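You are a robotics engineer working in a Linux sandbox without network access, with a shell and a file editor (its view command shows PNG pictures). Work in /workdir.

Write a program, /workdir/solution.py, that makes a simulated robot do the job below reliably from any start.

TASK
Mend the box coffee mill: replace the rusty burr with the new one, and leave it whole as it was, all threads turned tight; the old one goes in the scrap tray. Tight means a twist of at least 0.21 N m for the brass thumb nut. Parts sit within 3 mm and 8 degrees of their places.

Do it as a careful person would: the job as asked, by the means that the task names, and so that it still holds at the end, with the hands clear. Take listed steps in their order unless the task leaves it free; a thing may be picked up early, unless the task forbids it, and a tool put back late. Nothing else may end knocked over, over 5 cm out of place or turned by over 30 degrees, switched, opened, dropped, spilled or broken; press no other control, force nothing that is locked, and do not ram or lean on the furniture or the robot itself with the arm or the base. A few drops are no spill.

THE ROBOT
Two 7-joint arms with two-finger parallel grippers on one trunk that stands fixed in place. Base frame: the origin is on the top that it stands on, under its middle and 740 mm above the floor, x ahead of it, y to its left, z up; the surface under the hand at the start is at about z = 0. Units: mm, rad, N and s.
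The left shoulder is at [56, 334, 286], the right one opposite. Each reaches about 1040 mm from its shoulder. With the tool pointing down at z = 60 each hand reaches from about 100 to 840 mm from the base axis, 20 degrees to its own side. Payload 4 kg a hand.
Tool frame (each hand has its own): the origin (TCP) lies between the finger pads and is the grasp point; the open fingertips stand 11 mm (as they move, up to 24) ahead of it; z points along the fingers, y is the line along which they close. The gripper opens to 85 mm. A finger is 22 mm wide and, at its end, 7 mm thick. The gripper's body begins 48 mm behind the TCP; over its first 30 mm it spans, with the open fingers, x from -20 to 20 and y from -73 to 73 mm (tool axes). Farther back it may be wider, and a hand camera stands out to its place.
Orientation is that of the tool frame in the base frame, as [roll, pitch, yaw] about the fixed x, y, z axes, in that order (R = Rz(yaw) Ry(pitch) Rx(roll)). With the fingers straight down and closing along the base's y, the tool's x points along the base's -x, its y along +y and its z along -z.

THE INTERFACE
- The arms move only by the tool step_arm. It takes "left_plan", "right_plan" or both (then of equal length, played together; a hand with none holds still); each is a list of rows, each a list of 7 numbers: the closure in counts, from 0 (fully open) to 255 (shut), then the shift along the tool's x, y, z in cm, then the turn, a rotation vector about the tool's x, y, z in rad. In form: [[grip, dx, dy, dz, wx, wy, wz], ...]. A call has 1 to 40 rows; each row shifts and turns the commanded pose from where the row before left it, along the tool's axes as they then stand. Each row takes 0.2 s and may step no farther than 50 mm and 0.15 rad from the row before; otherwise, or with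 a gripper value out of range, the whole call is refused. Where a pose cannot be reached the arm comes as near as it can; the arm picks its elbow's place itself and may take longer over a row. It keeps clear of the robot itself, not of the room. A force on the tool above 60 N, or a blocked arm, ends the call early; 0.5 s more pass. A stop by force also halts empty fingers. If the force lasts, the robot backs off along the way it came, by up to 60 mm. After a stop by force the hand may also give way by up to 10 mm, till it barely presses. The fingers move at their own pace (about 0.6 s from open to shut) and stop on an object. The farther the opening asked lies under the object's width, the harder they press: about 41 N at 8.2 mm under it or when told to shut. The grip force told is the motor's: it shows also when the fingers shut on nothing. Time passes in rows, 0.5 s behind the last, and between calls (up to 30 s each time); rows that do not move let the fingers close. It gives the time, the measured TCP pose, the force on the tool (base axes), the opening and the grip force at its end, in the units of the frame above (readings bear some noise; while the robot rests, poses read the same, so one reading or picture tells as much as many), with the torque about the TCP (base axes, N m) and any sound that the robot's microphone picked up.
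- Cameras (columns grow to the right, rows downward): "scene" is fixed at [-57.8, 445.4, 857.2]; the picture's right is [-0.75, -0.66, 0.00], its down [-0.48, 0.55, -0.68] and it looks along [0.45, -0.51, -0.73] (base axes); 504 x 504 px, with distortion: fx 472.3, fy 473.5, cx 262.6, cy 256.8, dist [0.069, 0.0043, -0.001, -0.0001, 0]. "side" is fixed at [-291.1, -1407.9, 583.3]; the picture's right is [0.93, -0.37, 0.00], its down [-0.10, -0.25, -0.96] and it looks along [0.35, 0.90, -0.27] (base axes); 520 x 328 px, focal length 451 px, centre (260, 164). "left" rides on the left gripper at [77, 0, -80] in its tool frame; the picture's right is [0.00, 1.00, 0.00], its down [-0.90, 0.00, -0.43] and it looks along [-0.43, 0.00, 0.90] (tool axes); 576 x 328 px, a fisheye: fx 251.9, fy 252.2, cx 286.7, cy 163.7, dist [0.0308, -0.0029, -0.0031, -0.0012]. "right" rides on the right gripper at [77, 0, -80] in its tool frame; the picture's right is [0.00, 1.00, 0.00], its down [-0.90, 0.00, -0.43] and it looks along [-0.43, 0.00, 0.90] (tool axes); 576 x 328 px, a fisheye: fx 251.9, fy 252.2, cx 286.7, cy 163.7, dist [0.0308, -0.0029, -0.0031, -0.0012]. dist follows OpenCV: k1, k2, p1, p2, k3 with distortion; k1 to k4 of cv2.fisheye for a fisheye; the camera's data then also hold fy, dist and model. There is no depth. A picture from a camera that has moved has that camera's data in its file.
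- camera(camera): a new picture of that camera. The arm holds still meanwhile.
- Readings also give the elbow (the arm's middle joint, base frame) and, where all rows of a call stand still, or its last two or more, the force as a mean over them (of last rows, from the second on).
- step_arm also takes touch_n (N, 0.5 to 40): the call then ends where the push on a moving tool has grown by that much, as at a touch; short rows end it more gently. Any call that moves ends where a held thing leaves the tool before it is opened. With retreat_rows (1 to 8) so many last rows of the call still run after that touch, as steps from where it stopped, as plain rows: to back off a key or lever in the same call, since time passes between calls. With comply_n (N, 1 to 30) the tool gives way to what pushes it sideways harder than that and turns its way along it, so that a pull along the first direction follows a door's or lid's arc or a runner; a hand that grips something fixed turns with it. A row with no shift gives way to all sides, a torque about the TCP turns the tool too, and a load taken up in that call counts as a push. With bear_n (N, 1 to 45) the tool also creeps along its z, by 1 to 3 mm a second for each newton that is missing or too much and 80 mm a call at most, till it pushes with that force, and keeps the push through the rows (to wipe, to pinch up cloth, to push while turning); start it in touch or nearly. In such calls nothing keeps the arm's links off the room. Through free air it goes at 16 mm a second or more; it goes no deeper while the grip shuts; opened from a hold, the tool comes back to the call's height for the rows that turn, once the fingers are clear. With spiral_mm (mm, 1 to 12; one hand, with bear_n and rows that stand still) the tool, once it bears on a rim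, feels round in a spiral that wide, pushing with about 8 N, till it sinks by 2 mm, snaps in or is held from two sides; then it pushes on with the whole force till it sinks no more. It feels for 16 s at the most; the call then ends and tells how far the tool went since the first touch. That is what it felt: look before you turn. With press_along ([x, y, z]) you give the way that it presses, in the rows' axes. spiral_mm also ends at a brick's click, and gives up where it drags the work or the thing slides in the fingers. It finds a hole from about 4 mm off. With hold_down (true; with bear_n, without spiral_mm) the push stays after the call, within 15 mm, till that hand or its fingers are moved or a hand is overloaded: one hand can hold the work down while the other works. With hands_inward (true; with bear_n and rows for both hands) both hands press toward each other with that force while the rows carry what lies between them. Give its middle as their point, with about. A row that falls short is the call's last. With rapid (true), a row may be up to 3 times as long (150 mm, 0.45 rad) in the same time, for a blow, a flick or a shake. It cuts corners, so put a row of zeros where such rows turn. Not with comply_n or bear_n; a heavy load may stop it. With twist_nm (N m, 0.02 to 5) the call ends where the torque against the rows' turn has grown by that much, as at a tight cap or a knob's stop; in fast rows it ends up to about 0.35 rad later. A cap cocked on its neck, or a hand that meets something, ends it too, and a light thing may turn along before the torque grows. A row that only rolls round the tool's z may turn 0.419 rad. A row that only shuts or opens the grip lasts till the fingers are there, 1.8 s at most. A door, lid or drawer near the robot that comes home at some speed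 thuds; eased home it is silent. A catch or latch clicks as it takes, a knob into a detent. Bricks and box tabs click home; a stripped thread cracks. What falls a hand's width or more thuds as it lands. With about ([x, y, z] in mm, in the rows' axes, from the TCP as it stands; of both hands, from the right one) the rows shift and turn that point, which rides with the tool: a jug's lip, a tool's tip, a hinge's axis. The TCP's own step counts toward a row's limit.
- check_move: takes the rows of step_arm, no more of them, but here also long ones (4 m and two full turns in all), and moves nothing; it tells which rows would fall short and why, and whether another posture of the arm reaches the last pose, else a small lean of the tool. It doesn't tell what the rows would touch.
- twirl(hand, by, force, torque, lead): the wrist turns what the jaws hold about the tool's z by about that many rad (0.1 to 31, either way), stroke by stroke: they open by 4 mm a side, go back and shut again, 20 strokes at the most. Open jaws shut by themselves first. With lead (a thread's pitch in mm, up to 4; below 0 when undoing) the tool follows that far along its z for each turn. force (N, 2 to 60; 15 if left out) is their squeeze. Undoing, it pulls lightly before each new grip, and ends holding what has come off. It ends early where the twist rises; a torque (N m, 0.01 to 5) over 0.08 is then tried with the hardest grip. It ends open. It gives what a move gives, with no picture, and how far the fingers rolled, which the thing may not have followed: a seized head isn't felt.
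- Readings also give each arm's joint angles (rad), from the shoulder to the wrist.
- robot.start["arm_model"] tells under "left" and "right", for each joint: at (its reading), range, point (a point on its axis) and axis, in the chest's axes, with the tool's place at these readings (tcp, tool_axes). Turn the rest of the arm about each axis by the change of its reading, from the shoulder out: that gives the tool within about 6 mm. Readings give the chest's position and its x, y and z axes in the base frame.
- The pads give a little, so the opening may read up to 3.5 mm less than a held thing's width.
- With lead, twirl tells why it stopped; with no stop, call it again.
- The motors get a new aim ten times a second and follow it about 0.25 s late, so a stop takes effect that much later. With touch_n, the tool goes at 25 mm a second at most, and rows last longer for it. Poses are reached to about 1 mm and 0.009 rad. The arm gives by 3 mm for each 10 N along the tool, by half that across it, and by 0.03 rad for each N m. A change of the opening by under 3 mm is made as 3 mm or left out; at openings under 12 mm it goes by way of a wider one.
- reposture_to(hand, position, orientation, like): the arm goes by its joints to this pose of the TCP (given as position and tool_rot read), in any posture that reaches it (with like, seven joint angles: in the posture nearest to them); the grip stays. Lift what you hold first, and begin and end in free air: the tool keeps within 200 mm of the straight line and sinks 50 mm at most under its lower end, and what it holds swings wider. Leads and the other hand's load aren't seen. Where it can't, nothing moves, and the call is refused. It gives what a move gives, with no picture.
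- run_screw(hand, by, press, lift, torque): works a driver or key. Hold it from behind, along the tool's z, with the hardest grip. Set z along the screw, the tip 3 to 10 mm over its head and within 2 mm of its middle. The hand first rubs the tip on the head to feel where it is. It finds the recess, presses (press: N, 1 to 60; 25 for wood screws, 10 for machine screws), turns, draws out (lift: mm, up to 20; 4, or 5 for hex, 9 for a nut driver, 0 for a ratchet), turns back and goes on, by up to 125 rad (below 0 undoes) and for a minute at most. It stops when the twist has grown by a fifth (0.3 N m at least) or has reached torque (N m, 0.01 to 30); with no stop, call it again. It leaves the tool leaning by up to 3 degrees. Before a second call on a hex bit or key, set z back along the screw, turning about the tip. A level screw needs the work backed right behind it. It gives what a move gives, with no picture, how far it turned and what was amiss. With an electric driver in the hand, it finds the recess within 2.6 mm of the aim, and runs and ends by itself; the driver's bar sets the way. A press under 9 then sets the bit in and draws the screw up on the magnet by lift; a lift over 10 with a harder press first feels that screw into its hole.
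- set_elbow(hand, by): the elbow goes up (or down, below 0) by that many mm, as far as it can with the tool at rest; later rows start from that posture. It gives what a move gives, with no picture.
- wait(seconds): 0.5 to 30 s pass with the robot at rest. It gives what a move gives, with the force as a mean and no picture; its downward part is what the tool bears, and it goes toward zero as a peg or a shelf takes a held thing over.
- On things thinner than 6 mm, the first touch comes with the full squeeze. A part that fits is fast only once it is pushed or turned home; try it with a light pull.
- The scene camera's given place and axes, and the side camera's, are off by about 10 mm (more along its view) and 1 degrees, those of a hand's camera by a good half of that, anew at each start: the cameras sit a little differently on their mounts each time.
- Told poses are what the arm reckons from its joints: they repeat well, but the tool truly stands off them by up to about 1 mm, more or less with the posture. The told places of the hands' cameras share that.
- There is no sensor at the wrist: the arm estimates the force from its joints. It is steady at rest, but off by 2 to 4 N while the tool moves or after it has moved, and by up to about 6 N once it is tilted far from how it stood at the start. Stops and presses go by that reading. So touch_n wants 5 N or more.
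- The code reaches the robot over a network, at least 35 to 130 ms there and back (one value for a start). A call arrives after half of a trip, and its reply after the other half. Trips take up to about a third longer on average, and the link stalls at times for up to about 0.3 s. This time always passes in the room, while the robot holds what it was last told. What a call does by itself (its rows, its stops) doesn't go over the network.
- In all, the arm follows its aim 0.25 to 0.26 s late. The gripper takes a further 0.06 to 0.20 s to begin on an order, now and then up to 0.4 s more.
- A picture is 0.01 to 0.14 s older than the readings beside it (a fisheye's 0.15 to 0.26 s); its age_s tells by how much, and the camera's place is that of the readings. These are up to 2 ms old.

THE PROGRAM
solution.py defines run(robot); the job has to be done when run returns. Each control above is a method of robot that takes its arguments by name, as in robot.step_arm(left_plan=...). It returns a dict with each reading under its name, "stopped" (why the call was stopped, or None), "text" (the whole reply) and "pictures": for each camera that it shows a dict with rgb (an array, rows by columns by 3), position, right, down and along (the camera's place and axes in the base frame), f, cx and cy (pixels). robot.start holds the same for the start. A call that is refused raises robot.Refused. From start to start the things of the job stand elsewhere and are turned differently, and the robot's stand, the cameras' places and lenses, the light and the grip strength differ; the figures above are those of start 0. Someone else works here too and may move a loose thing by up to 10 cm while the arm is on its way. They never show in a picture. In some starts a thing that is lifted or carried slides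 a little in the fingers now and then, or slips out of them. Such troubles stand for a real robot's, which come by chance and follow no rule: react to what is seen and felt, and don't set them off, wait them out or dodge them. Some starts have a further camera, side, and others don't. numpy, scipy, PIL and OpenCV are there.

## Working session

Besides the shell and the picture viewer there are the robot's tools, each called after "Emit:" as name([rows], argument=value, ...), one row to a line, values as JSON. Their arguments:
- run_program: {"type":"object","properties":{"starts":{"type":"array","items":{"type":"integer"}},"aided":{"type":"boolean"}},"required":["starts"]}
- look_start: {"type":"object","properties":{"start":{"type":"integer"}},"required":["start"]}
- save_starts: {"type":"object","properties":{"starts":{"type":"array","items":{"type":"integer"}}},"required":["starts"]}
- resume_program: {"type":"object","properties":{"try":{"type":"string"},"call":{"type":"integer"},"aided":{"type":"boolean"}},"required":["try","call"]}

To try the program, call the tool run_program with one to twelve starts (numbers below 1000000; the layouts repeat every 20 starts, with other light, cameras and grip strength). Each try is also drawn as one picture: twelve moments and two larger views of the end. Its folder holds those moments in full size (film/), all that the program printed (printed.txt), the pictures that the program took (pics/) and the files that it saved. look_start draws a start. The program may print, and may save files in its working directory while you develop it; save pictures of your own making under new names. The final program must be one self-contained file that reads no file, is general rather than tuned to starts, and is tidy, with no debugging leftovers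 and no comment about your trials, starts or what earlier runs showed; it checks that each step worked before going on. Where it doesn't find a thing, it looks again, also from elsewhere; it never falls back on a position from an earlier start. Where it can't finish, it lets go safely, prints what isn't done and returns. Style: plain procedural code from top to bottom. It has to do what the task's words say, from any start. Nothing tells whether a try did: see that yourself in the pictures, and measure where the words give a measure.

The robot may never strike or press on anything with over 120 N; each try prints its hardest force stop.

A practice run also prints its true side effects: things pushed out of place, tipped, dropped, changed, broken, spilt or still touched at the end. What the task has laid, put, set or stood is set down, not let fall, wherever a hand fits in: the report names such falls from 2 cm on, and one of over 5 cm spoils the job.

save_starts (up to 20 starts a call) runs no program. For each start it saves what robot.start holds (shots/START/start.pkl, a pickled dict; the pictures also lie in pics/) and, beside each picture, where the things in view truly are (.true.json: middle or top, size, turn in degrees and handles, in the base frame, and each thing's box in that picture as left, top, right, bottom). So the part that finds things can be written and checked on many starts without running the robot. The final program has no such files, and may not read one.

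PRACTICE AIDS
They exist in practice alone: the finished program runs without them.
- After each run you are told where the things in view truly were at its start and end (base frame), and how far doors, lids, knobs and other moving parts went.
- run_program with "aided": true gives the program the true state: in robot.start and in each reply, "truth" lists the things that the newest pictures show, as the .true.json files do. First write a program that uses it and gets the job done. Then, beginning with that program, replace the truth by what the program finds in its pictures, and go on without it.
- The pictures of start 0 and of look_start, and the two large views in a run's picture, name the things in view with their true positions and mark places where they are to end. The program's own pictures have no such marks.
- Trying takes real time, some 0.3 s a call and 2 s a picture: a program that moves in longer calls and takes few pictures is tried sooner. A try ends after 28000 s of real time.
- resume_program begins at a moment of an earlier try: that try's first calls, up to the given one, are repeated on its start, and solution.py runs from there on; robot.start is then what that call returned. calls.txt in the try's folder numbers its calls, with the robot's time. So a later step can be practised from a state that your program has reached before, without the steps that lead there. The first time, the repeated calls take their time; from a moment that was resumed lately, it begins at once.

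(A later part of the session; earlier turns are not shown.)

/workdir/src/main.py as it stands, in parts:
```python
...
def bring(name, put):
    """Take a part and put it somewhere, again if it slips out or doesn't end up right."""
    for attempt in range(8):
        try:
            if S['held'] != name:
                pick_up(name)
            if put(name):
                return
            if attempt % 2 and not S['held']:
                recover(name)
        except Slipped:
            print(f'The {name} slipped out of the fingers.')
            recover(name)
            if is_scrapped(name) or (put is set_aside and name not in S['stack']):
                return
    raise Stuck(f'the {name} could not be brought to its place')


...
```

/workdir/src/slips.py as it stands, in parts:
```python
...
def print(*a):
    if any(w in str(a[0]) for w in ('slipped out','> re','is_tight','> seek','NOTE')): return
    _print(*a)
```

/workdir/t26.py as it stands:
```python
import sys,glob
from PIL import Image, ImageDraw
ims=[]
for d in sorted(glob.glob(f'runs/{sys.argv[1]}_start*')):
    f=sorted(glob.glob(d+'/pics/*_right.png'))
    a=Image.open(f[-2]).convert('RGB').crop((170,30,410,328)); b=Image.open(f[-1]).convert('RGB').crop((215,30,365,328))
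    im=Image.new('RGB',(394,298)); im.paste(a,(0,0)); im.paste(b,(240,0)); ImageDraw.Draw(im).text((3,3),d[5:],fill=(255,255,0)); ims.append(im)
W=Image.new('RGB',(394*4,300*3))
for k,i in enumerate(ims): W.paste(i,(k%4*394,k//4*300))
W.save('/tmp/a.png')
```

```bash
cd /workdir && python3 - <<'E'
from PIL import Image
import glob
fs=['runs/034_start206/film/08_159s.png']+sorted(glob.glob('runs/034_start206/pics/*_right.png'))[10:15]
ims=[Image.open(f).convert('RGB') for f in fs]
print([ (f,i.size) for f,i in zip(fs,ims)])
W=Image.new('RGB',(576*2,328*3))
for k,i in enumerate(ims):
    i.thumbnail((576,328)); W.paste(i,((k%2)*576,(k//2)*328))
W.save('/tmp/a.png')
E
for f in 027 092 095; do python3 -c "
import json;d=json.load(open('runs/034_start206/pics/${f}_right.json'));print({k:d[k] for k in ('position','along') if k in d})"; done; sed -n 1,200p src/p4b_lost.py
```

```text
[('runs/034_start206/film/08_159s.png', (640, 400)), ('runs/034_start206/pics/092_right.png', (576, 328)), ('runs/034_start206/pics/095_right.png', (576, 328)), ('runs/034_start206/pics/097_right.png', (576, 328)), ('runs/034_start206/pics/099_right.png', (576, 328)), ('runs/034_start206/pics/102_right.png', (576, 328))]
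{'position': [246.5, 104.8, 291.5], 'along': [0.0937, 0.42, -0.9027]}
{'position': [365.5, 207.4, 419.8], 'along': [0.0029, -0.0088, -1.0]}
{'position': [310.7, -20.6, 419.7], 'along': [0.0023, 0.0014, -1.0]}


# ---------------------------------------------------------------- finding a part that has fallen or been moved

GAZE = np.array([-0.43, 0, 0.9])  # the hand camera's line of sight, in the tool frame
CELL = 3.0
TUMBLING = np.diag([3.0, 3, 3, 10, 10, 10])


def postures(name):
    """The orientations in which a part is looked for."""
    if name == 'crank':
        leans = [turn('x', 90), turn('x', -90)] + [turn('y', pitch) for pitch in (-10, 0, 10, 20, 186)]
        return [turn('z', yaw) @ lean for lean in leans for yaw in range(0, 360, 10)]
    return [turn('z', yaw) @ turn('x', tilt) for tilt in np.arange(0, 91 if name == 'sleeve' else 181, 22.5)
            for yaw in np.linspace(0, 360, int(15 * np.sin(np.radians(tilt))) + 1, endpoint=False)]


def resting_places(name, point, radius, others):
    """For each posture, the places of the part's foot near the point at which it lies on something or on the shaft."""
    outline = all_edges(SHAPES[name], spacing=6)[0]
    outline = outline[np.hypot(outline[:, 0], outline[:, 1]) > 6]
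    middle = MIDDLES[name]
    pad, side, top = int(np.linalg.norm(outline - middle, axis=1).max() / CELL) + 2, int(radius / CELL), 60
    grid = np.mgrid[-side - pad:side + pad + 1, -side - pad:side + pad + 1, -pad:top + pad]
    cells = at_height(point, 0) + CELL * np.moveaxis(grid, 0, -1)
    solid = cells[..., 2] < np.where(on_board(cells, 0), BOARD_TOP, 0) - 1
    for shape, pose in others:
        solid |= distance(shape, pose, cells) < -0.8
    shaft = [at_height(S['at']['mill'][0], z) for z in np.arange(S['seats'][name], SHAFT_TOP, CELL)]
    for axes in postures(name):
        blocked = np.zeros((2 * side + 1, 2 * side + 1, top), bool)
        for x, y, z in np.unique(((outline - middle) @ axes.T / CELL).round().astype(int), axis=0) + pad:
            blocked |= solid[x:x + 2 * side + 1, y:y + 2 * side + 1, z:z + top]
        feet = cells[pad:-pad, pad:-pad, pad + 1:-pad][blocked[..., :-1] & ~blocked[..., 1:]] - axes @ middle
        if len(feet):
            yield axes, feet
        if axes[2, 2] > 0.9 and apart(point, shaft[0]) < radius:
            yield axes, np.array(shaft)


def without_known_edges(view):
    """The view with those edges blanked that the known things explain."""
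    fresh = np.ones_like(view['clear'])
    for name, pose in S['at'].items():
        points = visible_edges(SHAPES[name], pose, eye_of(view), things(name))[0]
        for pixel in project(view, placed(pose, points)).round().astype(int):
            cv2.circle(fresh, pixel.tolist(), 2, 0, -1)
    return {**view, 'clear': view['clear'] * fresh}


def weigh(views, shape, pose, others):
    """The evidence for a pose in the views, which grows with the edges that it explains, its likeness, and the pose."""
    alike = in_view = 0.0
    for view in views:
        points, directions = visible_edges(shape, pose, eye_of(view), others)
        counts = agreement(view, placed(pose, points), directions @ pose[1].T)
        alike, in_view = alike + counts[0], in_view + counts[1]
    return alike - 0.3 * in_view, alike / (in_view + 10), pose


def lookalikes(name, pose):
    """The poses that are easily taken for this one: upside down or, for the long crank, swung about either end."""
    (foot, axes), waist = pose, 3 if name == 'crank' else MIDDLES[name][2]
    if name != 'sleeve':  # its two ends are the same
        yield foot + 2 * waist * axes[:, 2], axes @ turn('x', 180)
    for end, axis, angle in product(([-33, 0, 9], [64, 0, 18]), 'xyz', (-22, -10, 10, 22)) if name == 'crank' else ():
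        yield foot + (axes - axes @ turn(axis, angle)) @ end, axes @ turn(axis, angle)


def fit_anyhow(views, name, point, radius):
    """The evidence, likeness and pose of the best fit of a part that lies in any way near the point."""
    shape, tries = SHAPES[name], []
    others = [entry for entry in things(name) if apart(entry[1][0], point) < radius + 160]
    blanked = [without_known_edges(view) for view in views]
    for axes, feet in resting_places(name, point, radius, others):
        pose = np.median(feet, axis=0), axes
        shifts = (feet - pose[0])[:, None]
        scores = sum(match(view, pose, visible_edges(shape, pose, eye_of(view), (), 5), shifts, 'coarse')
                     for view in blanked)
        second = np.where(np.linalg.norm(feet - feet[scores.argmax()], axis=1) > 8, scores, -1).argmax()
        tries += [(scores[best], 0, (feet[best], axes)) for best in {scores.argmax(), second}]
    for count, reaches in ((60, (4, 2.5)), (8, (3, 2, 1.5))):
        tries = [weigh(blanked, shape, refine(views, shape, pose, TUMBLING, others, reaches), others)
                 for _, _, pose in sorted(tries, key=lambda entry: -entry[0])[:count]]
    best = -np.inf, 0, None
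    for _ in range(4):
        before, tries = best, [entry for entry in tries if any(may_be(view, name, entry[2]) for view in views)]
        best = max([best] + tries, key=lambda entry: entry[0])
        if best[0] <= before[0] + 15:
            break
        poses = list(lookalikes(name, best[2]))
        poses += [refine(views, shape, pose, TUMBLING, others, (6, 5, 4, 3, 2, 1.5)) for pose in poses]
        tries = [weigh(blanked, shape, pose, others) for pose in poses]
    return best


def viewpoints(point, bearing):
    """Stations from which the camera sees a point from this side: slanting ones, if the sight is free, then steep."""
    for aside, height, margin in ((140, 165, 18), (70, 200, 5), (80, max(200, 290 - point[2]), -np.inf)):
        eye = point + aside * turn('z', bearing)[:, 0] + height * UP
        if room(line(point, eye, 5)[7:, :3]) > margin:
            for lean, yaw in product((0, 25, 45), hand_yaws(eye, bearing - 180, 30)):
                if (point - eye) @ tool_axes(yaw, lean) @ GAZE > 0.93 * np.linalg.norm(point - eye):
                    yield tool_at(eye, yaw, lean, CAMERA)


def look_round(point):
    """Near pictures of a place from three sides, or from those that the arm can reach."""
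    views, S['opening'] = [], 85
    for bearing in (170, 50, -70):
        for station in viewpoints(point, bearing):
            if approachable(*station) and hand_room(station, 85, least=15) > 15:
                try:
                    travel(*station)
                    views.append(look())
                except Stuck:
                    pass
                break
    return views


def changes(view, before):
    """The places at or beyond the board's edges that look otherwise than in an earlier picture from the same place."""
    ground = unproject(view, view['pixels'], BOARD_TOP)
    then, near = sample(before['colours'], project(before, ground)), np.ones((3, 3), np.uint8)
    change = np.maximum(view['colours'] - cv2.dilate(then, near), cv2.erode(then, near) - view['colours']).max(axis=2)
    beside = ~on_board(ground, 20) & on_board(ground, -250)
    beside &= (100 < ground[..., 0]) & (ground[..., 0] < S['far_edge'] + 50)
    return [point for point, area in patches(view, (change > 0.14) & beside & (before['clear'] > 0), 15) if area < 5000]


def suspects(last):
    """The places where a lost part may lie: what is strange or new in the pictures, and things that could hold it."""
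    def nearest(points):
        return sorted(points, key=lambda point: apart(point, last))

    holders = [S['at'][name][0] + rise * UP
               for name, rise in (('mill', 95), ('hopper', 15), ('tray', 15)) if name in S['at']]
    yield from nearest(strangers(look_down_on(last, 420)))[:3]
    yield from [point for point in nearest(holders) if apart(point, last) < 100]
    for view, before in zip(overviews(), S['overviews']):
        yield from nearest(strangers(view) + changes(view, before))[:4]
    yield from nearest(holders + [at_height(last, 20)])


def loose_parts():
    return [name for name in PARTS if name in S['at'] and name not in S['stack'] + S['astray']]


def examine(name, point):
    """The evidence, likeness and pose of a part near a point. In falling it may have pushed its neighbours away."""
    views = look_round(point)
    if not views:
        return 0, 0, None
    doubted = {other: S['at'].pop(other) for other in loose_parts() if apart(S['at'][other][0], point) < 110
               and not any(recognise(view, other, S['at'][other], 25) for view in views)}
    evidence, score, pose = fit_anyhow(views, name, point, 55)
    S['at'].update(doubted)
    if name == 'new burr' and pose:  # it mirrors the board, so its edges are faint
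        middle = placed(pose, MIDDLES[name])
        score += 0.1 * any(apart(middle, odd) < 15 for view in views for odd in strangers(view))
    return evidence, score, pose


def hunt(name):
    """Find a part that isn't where it was thought to be: at its seat on the shaft, or lying anywhere in any way."""
    last, axes = S['at'].pop(name, (AHEAD, np.eye(3)))
    if name in S['stack']:
        S['stack'].remove(name)
    if apart(last, S['at']['mill'][0]) < 100 and last[2] > 50:
        S['opening'] = 85
        travel(at_height(S['at']['mill'][0], 215), -90, 0)
        view = look()
        if check_mill(view) and check_on_shaft(view, name, axes):
            S['stack'].append(name)
            return
    tried, best = [], (0.4, None)
    sure = 0.56 if name in ('nut', 'sleeve') else 0.44  # small round parts match other things more easily
    for point in suspects(last):
        if all(apart(point, other) > 25 for other in tried):
            tried.append(point)
            evidence, score, pose = examine(name, point)
            best = max(best, (score, pose), key=lambda entry: entry[0])
            if score > sure or (score > SEEN and evidence > 80):
                best = score, pose
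                break
    if best[1] is None:
        raise Stuck(f'the {name} is not to be seen')
    for other in loose_parts():
        if overlaps(name, best[1], other):
            del S['at'][other]
    S['at'][name] = best[1]
    reach = (placed(best[1], OUTLINES[name]) @ [1, 0, -0.3]).max() - 10  # it shows that the leaflet stands no nearer
    S['far_edge'] = max(S['far_edge'], min(reach, S['board_edge'] + 15))
```

View /tmp/a.png

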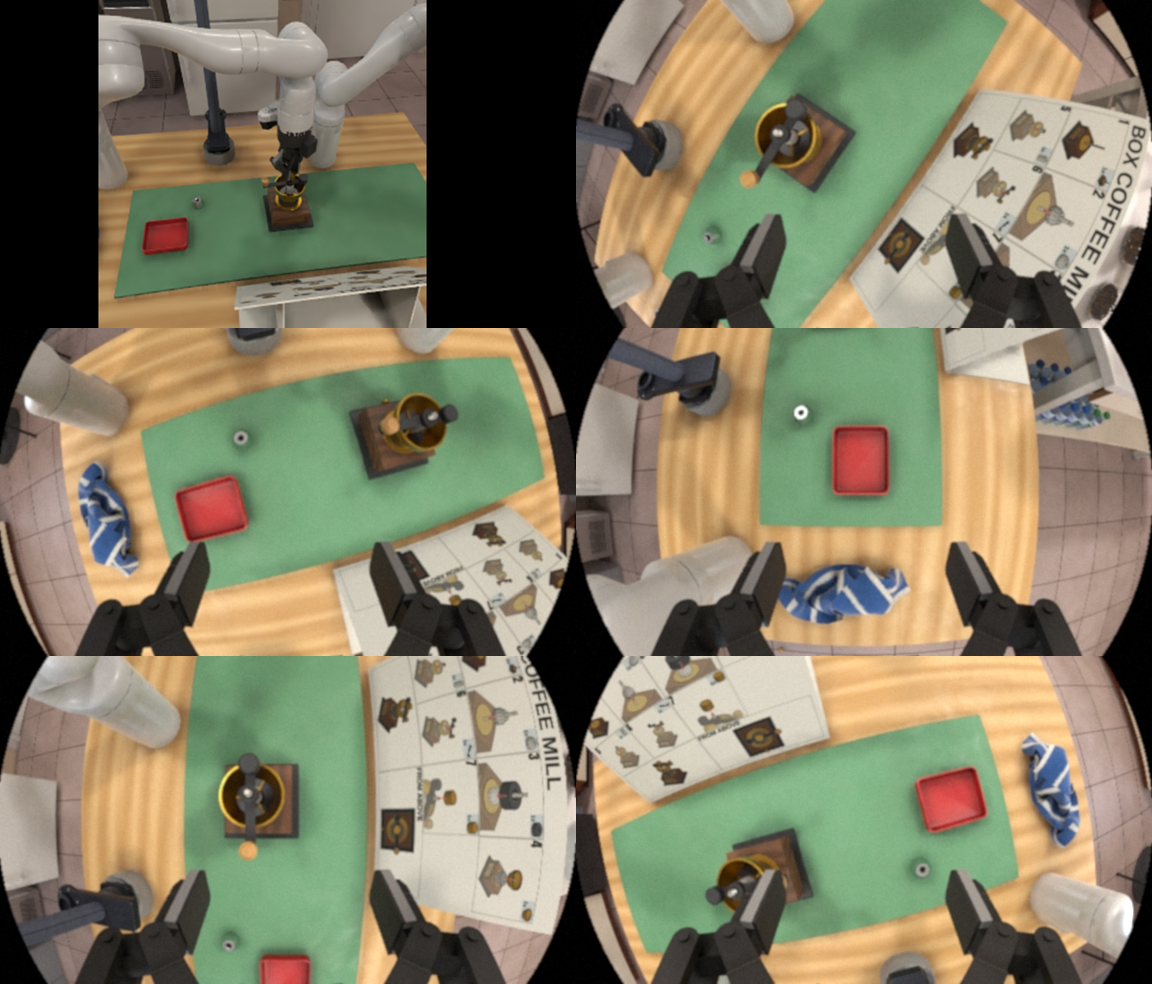

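```bash
cd /workdir && for r in 025 026 027 028 029 030 031 032 034; do for d in runs/${r}_*; do [ -f $d/printed.txt ] || continue; s=$(grep -h -o "The [a-z ]* slipped out" $d/printed.txt | sed 's/The //; s/ slipped out//' | tr '\n' ','); n=$(grep -h "Not done" $d/printed.txt | cut -c1-110); [ -n "$s$n" ] && echo "$(basename $d): $s $n"; done; done; echo; grep -h "FELL \(nut\|sleeve\)" runs/02[6-9]_*/printed.txt runs/03*_*/printed.txt | cut -c1-100; grep -n "'nut'" src/p1_shapes.py
```

```text
025_start12:  Not done, from putting the mill together with the new burr on: the crank could not be stood up
025_start17:  Not done, from taking the mill apart on: the hand cannot get at the sleeve
026_start12:  Not done, from putting the mill together with the new burr on: the crank could not be stood up
026_start13:  Not done, from taking the mill apart on: the hand cannot get at the nut
026_start2:  Not done, from putting the mill together with the new burr on: the new burr is not to be seen
026_start6:  Not done, from putting the mill together with the new burr on: there is no room to put the ring down
026_start7:  Not done, from putting the mill together with the new burr on: the hand cannot get at the new burr
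026_start9:  Not done, from taking the mill apart on: the hand cannot get at the nut
027_start26:  Not done, from putting the mill together with the new burr on: the new burr is not to be seen
027_start6:  Not done, from taking the mill apart on: the crank is not to be seen
028_start101: hopper, 
028_start102: nut, 
028_start107: old burr,ring, 
028_start108: ring,nut, 
029_start112: hopper, 
029_start113: crank, Not done, from putting the mill together with the new burr on: the crank is not to be seen
030_start145: nut, 
030_start148:  Not done, from putting the mill together with the new burr on: the crank could not be taken
030_start149: nut,nut,new burr,new burr,sleeve,crank, 
030_start150: hopper, 
030_start153: ring, 
031_start163:  Not done, from tightening the nut on: something is in the way wherever the nut is put down
032_start182: old burr,ring, 
032_start185: ring, 
032_start187: old burr, 
032_start193: hopper,new burr, 
032_start199: sleeve,sleeve, 
034_start204: new burr,sleeve,crank,nut, 
034_start206: nut, Not done, from taking the mill apart on: the nut is not to be seen

[576|54] FELL nut in r 101 [125.   35.3  17. ] tilt 0
[169|8] FELL nut out r 101 [82.8 14.5 17. ] tilt 0
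[159|8] FELL nut out r 35 [ 17.3  12.2 113. ] tilt 99
[593|51] FELL nut in r 22 [ 85.7 -26.8  22. ] tilt 90
[509|50] FELL nut in r 30 [ 83.9 -38.9  22. ] tilt 90
[560|53] FELL nut in r 110 [134.5  30.8  17. ] tilt 0
[611|60] FELL nut in r 93 [128.3  33.7  17. ] tilt 0
[161|8] FELL nut out r 69 [99.4 28.9 17. ] tilt 0
[382|20] FELL sleeve out r 78 [ 13.  -16.7 134. ] tilt 133
[166|8] FELL nut out r 28 [ 14.6  15.2 113. ] tilt 106
[160|8] FELL nut out r 35 [ 17.1  12.9 113. ] tilt 103
[828|83] FELL nut in r 113 [119.8  23.5  17. ] tilt 0
[204|12] FELL sleeve out r 70 [ -0.   -0.2 118. ] tilt 0
[673|65] FELL nut in r 48 [115.3  30.5  17. ] tilt 0
[158|8] FELL nut out r 38 [ 24.9   5.7 136. ] tilt 45
[874|85] FELL nut in r 120 [  67.9 -103.7   17. ] tilt 0
[166|8] FELL nut out r 48 [ 18.7   3.6 114. ] tilt 91
[639|58] FELL nut in r 69 [ 88.4 -27.8  22. ] tilt 90
[165|8] FELL nut out r 28 [ 19.3   6.  113. ] tilt 103
[888|77] FELL nut in r 8 [  31.7 -259.6   22. ] tilt 90
[604|56] FELL nut in r 103 [123.6  34.1  17. ] tilt 0
[256|15] FELL sleeve out r 112 [156.  -17.3  24. ] tilt 180
[663|60] FELL nut in r 80 [121.8  24.7  17. ] tilt 0
[568|55] FELL nut in r 11 [ 17.7   6.1 113. ] tilt 93
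[158|8] FELL nut out r 65 [80.1 11.2 22. ] tilt 90
[163|8] FELL nut out r 97 [71.9 15.6 23. ] tilt 31
[730|49] FELL sleeve out r 44 [-12.4  18.4 113. ] tilt 29
[526|51] FELL nut in r 73 [108.8  35.6  17. ] tilt 0
[207|12] FELL sleeve out r 81 [158.6  -5.   18. ] tilt 90
[155|8] FELL nut out r 22 [  0.9  -0.9 164. ] tilt 0
[544|56] FELL nut in r 80 [119.5  28.7  17. ] tilt 0
[164|8] FELL nut out r 34 [ 25.8   1.6 136. ] tilt 49
[154|8] FELL nut out r 7 [  0.8  -1.3 164. ] tilt 0
[567|55] FELL nut in r 11 [ 18.3   6.  114. ] tilt 90
97:    'nut': [lathe([(4.5, 0), (13.6, 0), (13.6, 17.3), (0, 17.3), (0, 14), (4.5, 14)])],
```

```bash
cd /workdir && sed -n 1,140p src/p1_shapes.py; grep -l "not to be seen" runs/*/printed.txt
```

```text
"""Replace the rusty burr of the box coffee mill, with the right arm and its hand camera.

Lengths are in mm, angles in degrees unless they say otherwise. A pose is (position, rotation matrix).
Each thing has a small solid model, which is matched to the edges in the pictures and keeps the hand off it.
"""
from functools import lru_cache
from itertools import product

import cv2
import numpy as np
from scipy.optimize import least_squares
from scipy.spatial.transform import Rotation

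UP = np.array([0.0, 0.0, 1.0])
BOARD_TOP = 8.0
TRAY_FLOOR = 12.0
SHAFT_TOP = 160.0
AHEAD = np.array([310.0, -20.0, 0.0])  # the middle of the arm's working room, from where it looks round

# What the program knows as it goes:
#   robot, read        the robot and its last reply
#   aim, yaw, lean     the commanded pose of the tool; fixes counts the readings averaged into it
#   opening            the opening asked of the fingers
#   held, held_width   the part in the fingers and its width; grasp is its pose in the tool frame
#   at                 the pose of the foot of each thing that isn't held
#   stack              the parts on the shaft, from below; seats and headings tell how they belong there
#   astray, shunned    the parts being searched for, and the places to keep free meanwhile
#   mount              the correction of the hand camera's place and axes
#   board, board_edge  the board's outline and far end; the hand stays before far_edge
#   overviews          the first pictures from high up
#   first_yaw, strokes where a stroke on the nut begins, and how many it took to come off
S = {}


# ---------------------------------------------------------------- shapes

def turn(axis, degrees):
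    return Rotation.from_euler(axis, degrees, degrees=True).as_matrix()


def heading(direction):
    return np.degrees(np.arctan2(direction[1], direction[0]))


def tilt_of(pose):
    return np.degrees(np.arccos(np.clip(pose[1][2, 2], -1, 1)))


def wrap(angle, period=360.0):
    return (angle + period / 2) % period - period / 2


def apart(a, b):
    return np.hypot(a[0] - b[0], a[1] - b[1])


def at_height(point, z):
    return np.array([point[0], point[1], z], float)


def placed(pose, points):
    return points @ pose[1].T + pose[0]


def lathe(profile, x=0.0):
    """A solid of revolution about an upright axis at x, from its closed outline of (radius, height)."""
    profile = np.array(profile, float)
    outline = np.where(profile[:, :1] == 0, profile - [30, 0], profile)
    mask = np.zeros((int(profile[:, 1].max() + 70) * 4, int(profile[:, 0].max() + 70) * 4), np.uint8)
    cv2.fillPoly(mask, [np.round((outline + 30) * 4).astype(np.int32)], 1)
    depth = cv2.distanceTransform(1 - mask, cv2.DIST_L2, 5) - cv2.distanceTransform(mask, cv2.DIST_L2, 5)
    return {'profile': profile, 'depth': depth / 4, 'pose': (np.array([x, 0, 0]), np.eye(3))}


def block(xs, ys, zs, yaw=0.0):
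    low, high = np.array([xs, ys, zs], float).T
    return {'half': abs(high - low) / 2, 'pose': (turn('z', yaw) @ (low + high) / 2, turn('z', yaw))}


BURR = [lathe([(4.5, 0), (17.6, 0), (11.2, 24), (4.7, 24)])]
SHAPES = {
    'mill': [block((-62, 62), (-62, 62), (0, 8)), block((-50, 50), (-50, 50), (8, 56)),
             lathe([(0, 56), (36, 56), (36, 58), (0, 58)]), lathe([(0, 58), (3.9, 58), (3.9, 152), (0, 152)])],
    'tray': [block((-55, 55), (side * 42, side * 44.5), (0, 23.5)) for side in (-1, 1)]
            + [block((side * 52, side * 55), (-42, 42), (0, 23.5)) for side in (-1, 1)],
    'old burr': BURR,
    'new burr': BURR,
    'ring': [lathe([(21, 0), (28, 0), (28, 26), (12.2, 26)])],
    'hopper': [lathe([(25.2, 0), (28, 0), (33.5, 8), (37.2, 18), (39.3, 28), (40, 36),
                      (36.8, 36), (36.2, 28), (34, 18), (30.3, 8)]),
               lathe([(5, 0), (9.4, 0), (9.4, 10), (5, 10)])]
              + [block((9.4, 25), (-1.6, 1.6), (0, 3), yaw) for yaw in (0, 120, 240)],
    'sleeve': [lathe([(4.6, 0), (10, 0), (10, 32), (4.6, 32)])],
    'crank': [lathe([(4.3, 0), (11, 0), (11, 14), (4.3, 14)]), lathe([(0, 0), (12, 0), (12, 18), (0, 18)], -33),
              block((9, 70), (-6, 6), (1, 5)), block((-23, -9), (-6, 6), (1, 5)),
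              lathe([(0, 5), (6.5, 5), (10.3, 25.5), (6.2, 30), (0, 30)], 63.7)],
    'nut': [lathe([(4.5, 0), (13.6, 0), (13.6, 17.3), (0, 17.3), (0, 14), (4.5, 14)])],
}


def distance(shape, pose, points):
    """How far the points lie outside the shape at this pose; below 0 inside."""
    points, nearest = (points - pose[0]) @ pose[1], np.inf
    for solid in shape:
        local = (points - solid['pose'][0]) @ solid['pose'][1]
        if 'half' in solid:
            over = abs(local) - solid['half']
            gap = np.linalg.norm(np.maximum(over, 0), axis=-1) + np.minimum(over.max(axis=-1), 0)
        else:
            rows, columns = solid['depth'].shape
            row = np.clip((local[..., 2] + 30) * 4 + 0.5, 0, rows - 1).astype(int)
            column = np.minimum((np.hypot(local[..., 0], local[..., 1]) + 30) * 4 + 0.5, columns - 1).astype(int)
            gap = solid['depth'][row, column]
        nearest = np.minimum(nearest, gap)
    return nearest


def line(start, end, spacing):
    length = np.linalg.norm(end - start)
    count = max(1, int(length / spacing))
    points = start + np.outer((np.arange(count) + 0.5) / count, end - start)
    return np.hstack([points, np.tile((end - start) / length, (count, 1))])


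def lathe_edges(profile, eye, spacing):
    """The sharp circles of a solid of revolution and its outline as seen from the eye."""
    edges = []
    for before, (r, z), after in zip(np.roll(profile, 1, axis=0), profile, np.roll(profile, -1, axis=0)):
        if r == 0:
            continue
        back, on = [r, z] - before, after - [r, z]
        a = np.linspace(0, 2 * np.pi, max(12, int(2 * np.pi * r / spacing)), endpoint=False)
        circle = np.stack([r * np.cos(a), r * np.sin(a), z + 0 * a, -np.sin(a), np.cos(a), 0 * a], axis=1)
        outward = eye[0] * np.cos(a) + eye[1] * np.sin(a) - r
        facing = [side[1] * outward - side[0] * (eye[2] - z) for side in (back, on)]
        sharp = back @ on < 0.8 * np.linalg.norm(back) * np.linalg.norm(on)
        edges.append(circle[sharp | (facing[0] * facing[1] < 0)])
        cosine = (r + on[0] / on[1] * (eye[2] - z)) / (np.hypot(eye[0], eye[1]) + 1e-6) if abs(on[1]) > 3 else 1
        for side in (-1, 1) if abs(cosine) < 1 else ():
            out = turn('z', heading(eye) + side * np.degrees(np.arccos(cosine)))[:, 0]
runs/020_start17/printed.txt
runs/022_start25/printed.txt
runs/023_start15/printed.txt
runs/023_start24/printed.txt
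runs/023_start40/printed.txt
runs/023_start43/printed.txt
runs/023_start47/printed.txt
runs/023_start57/printed.txt
runs/026_start2/printed.txt
runs/027_start26/printed.txt
runs/027_start6/printed.txt
runs/029_start113/printed.txt
runs/034_start206/printed.txt
```

```bash
cd /workdir && python3 t26.py 034 && cmp solution.py runs/034_start259/solution.py && echo "same file as tested" && grep -h "FELL nut" runs/02[6-9]_*/printed.txt runs/03*_*/printed.txt | wc -l && grep -n -i -E "#.*(trial|start [0-9]|earlier run|debug|todo)" solution.py
```

```text
same file as tested
29
```

View /tmp/a.png

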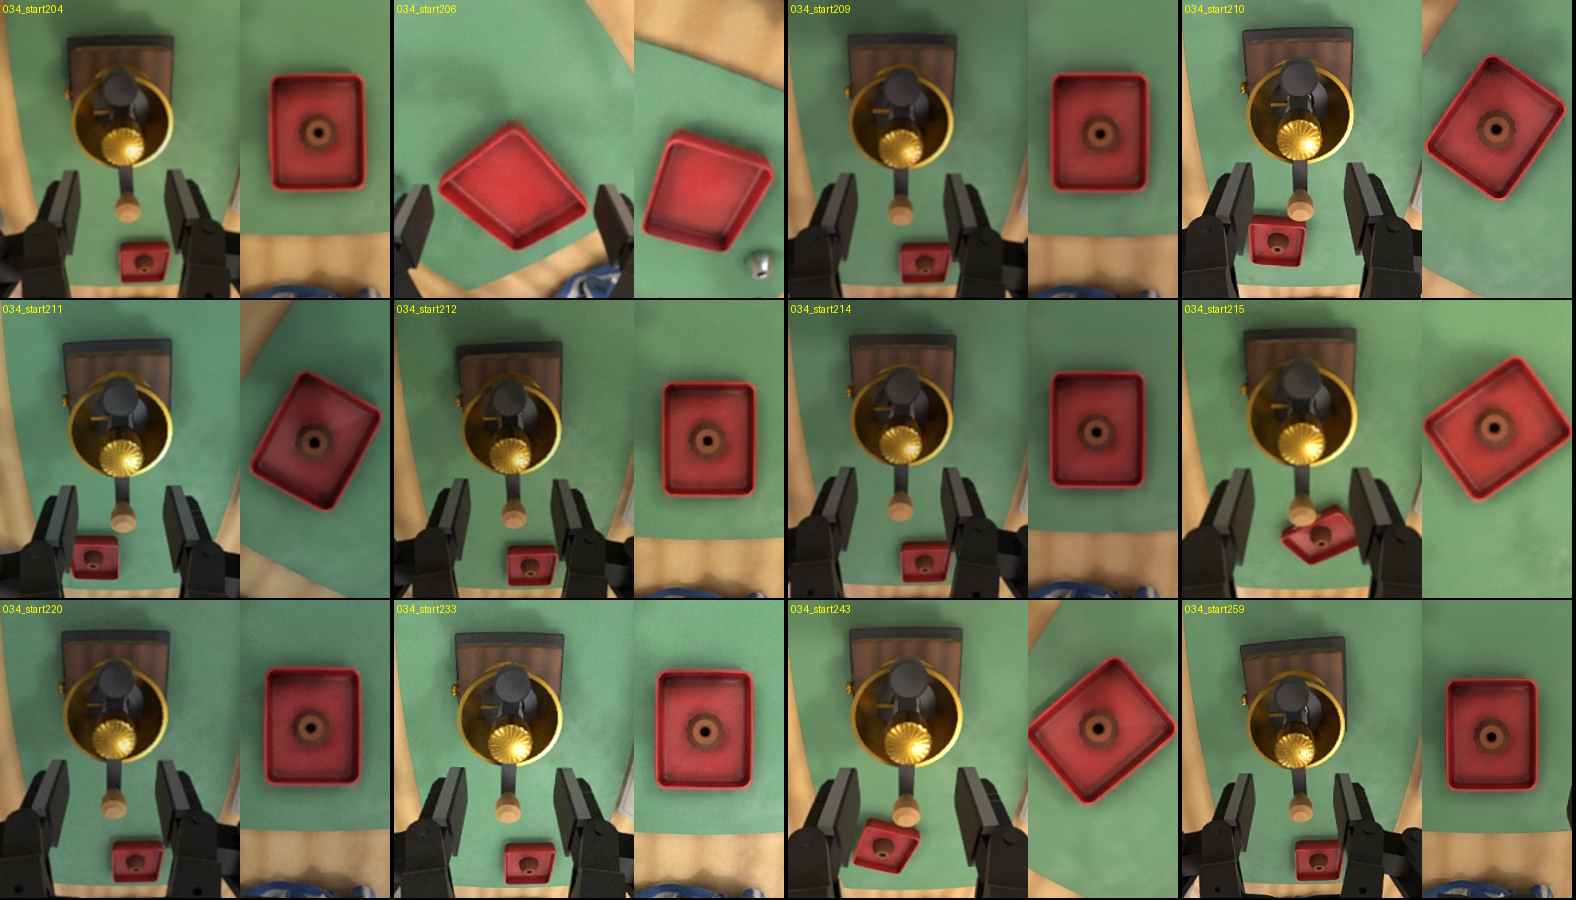

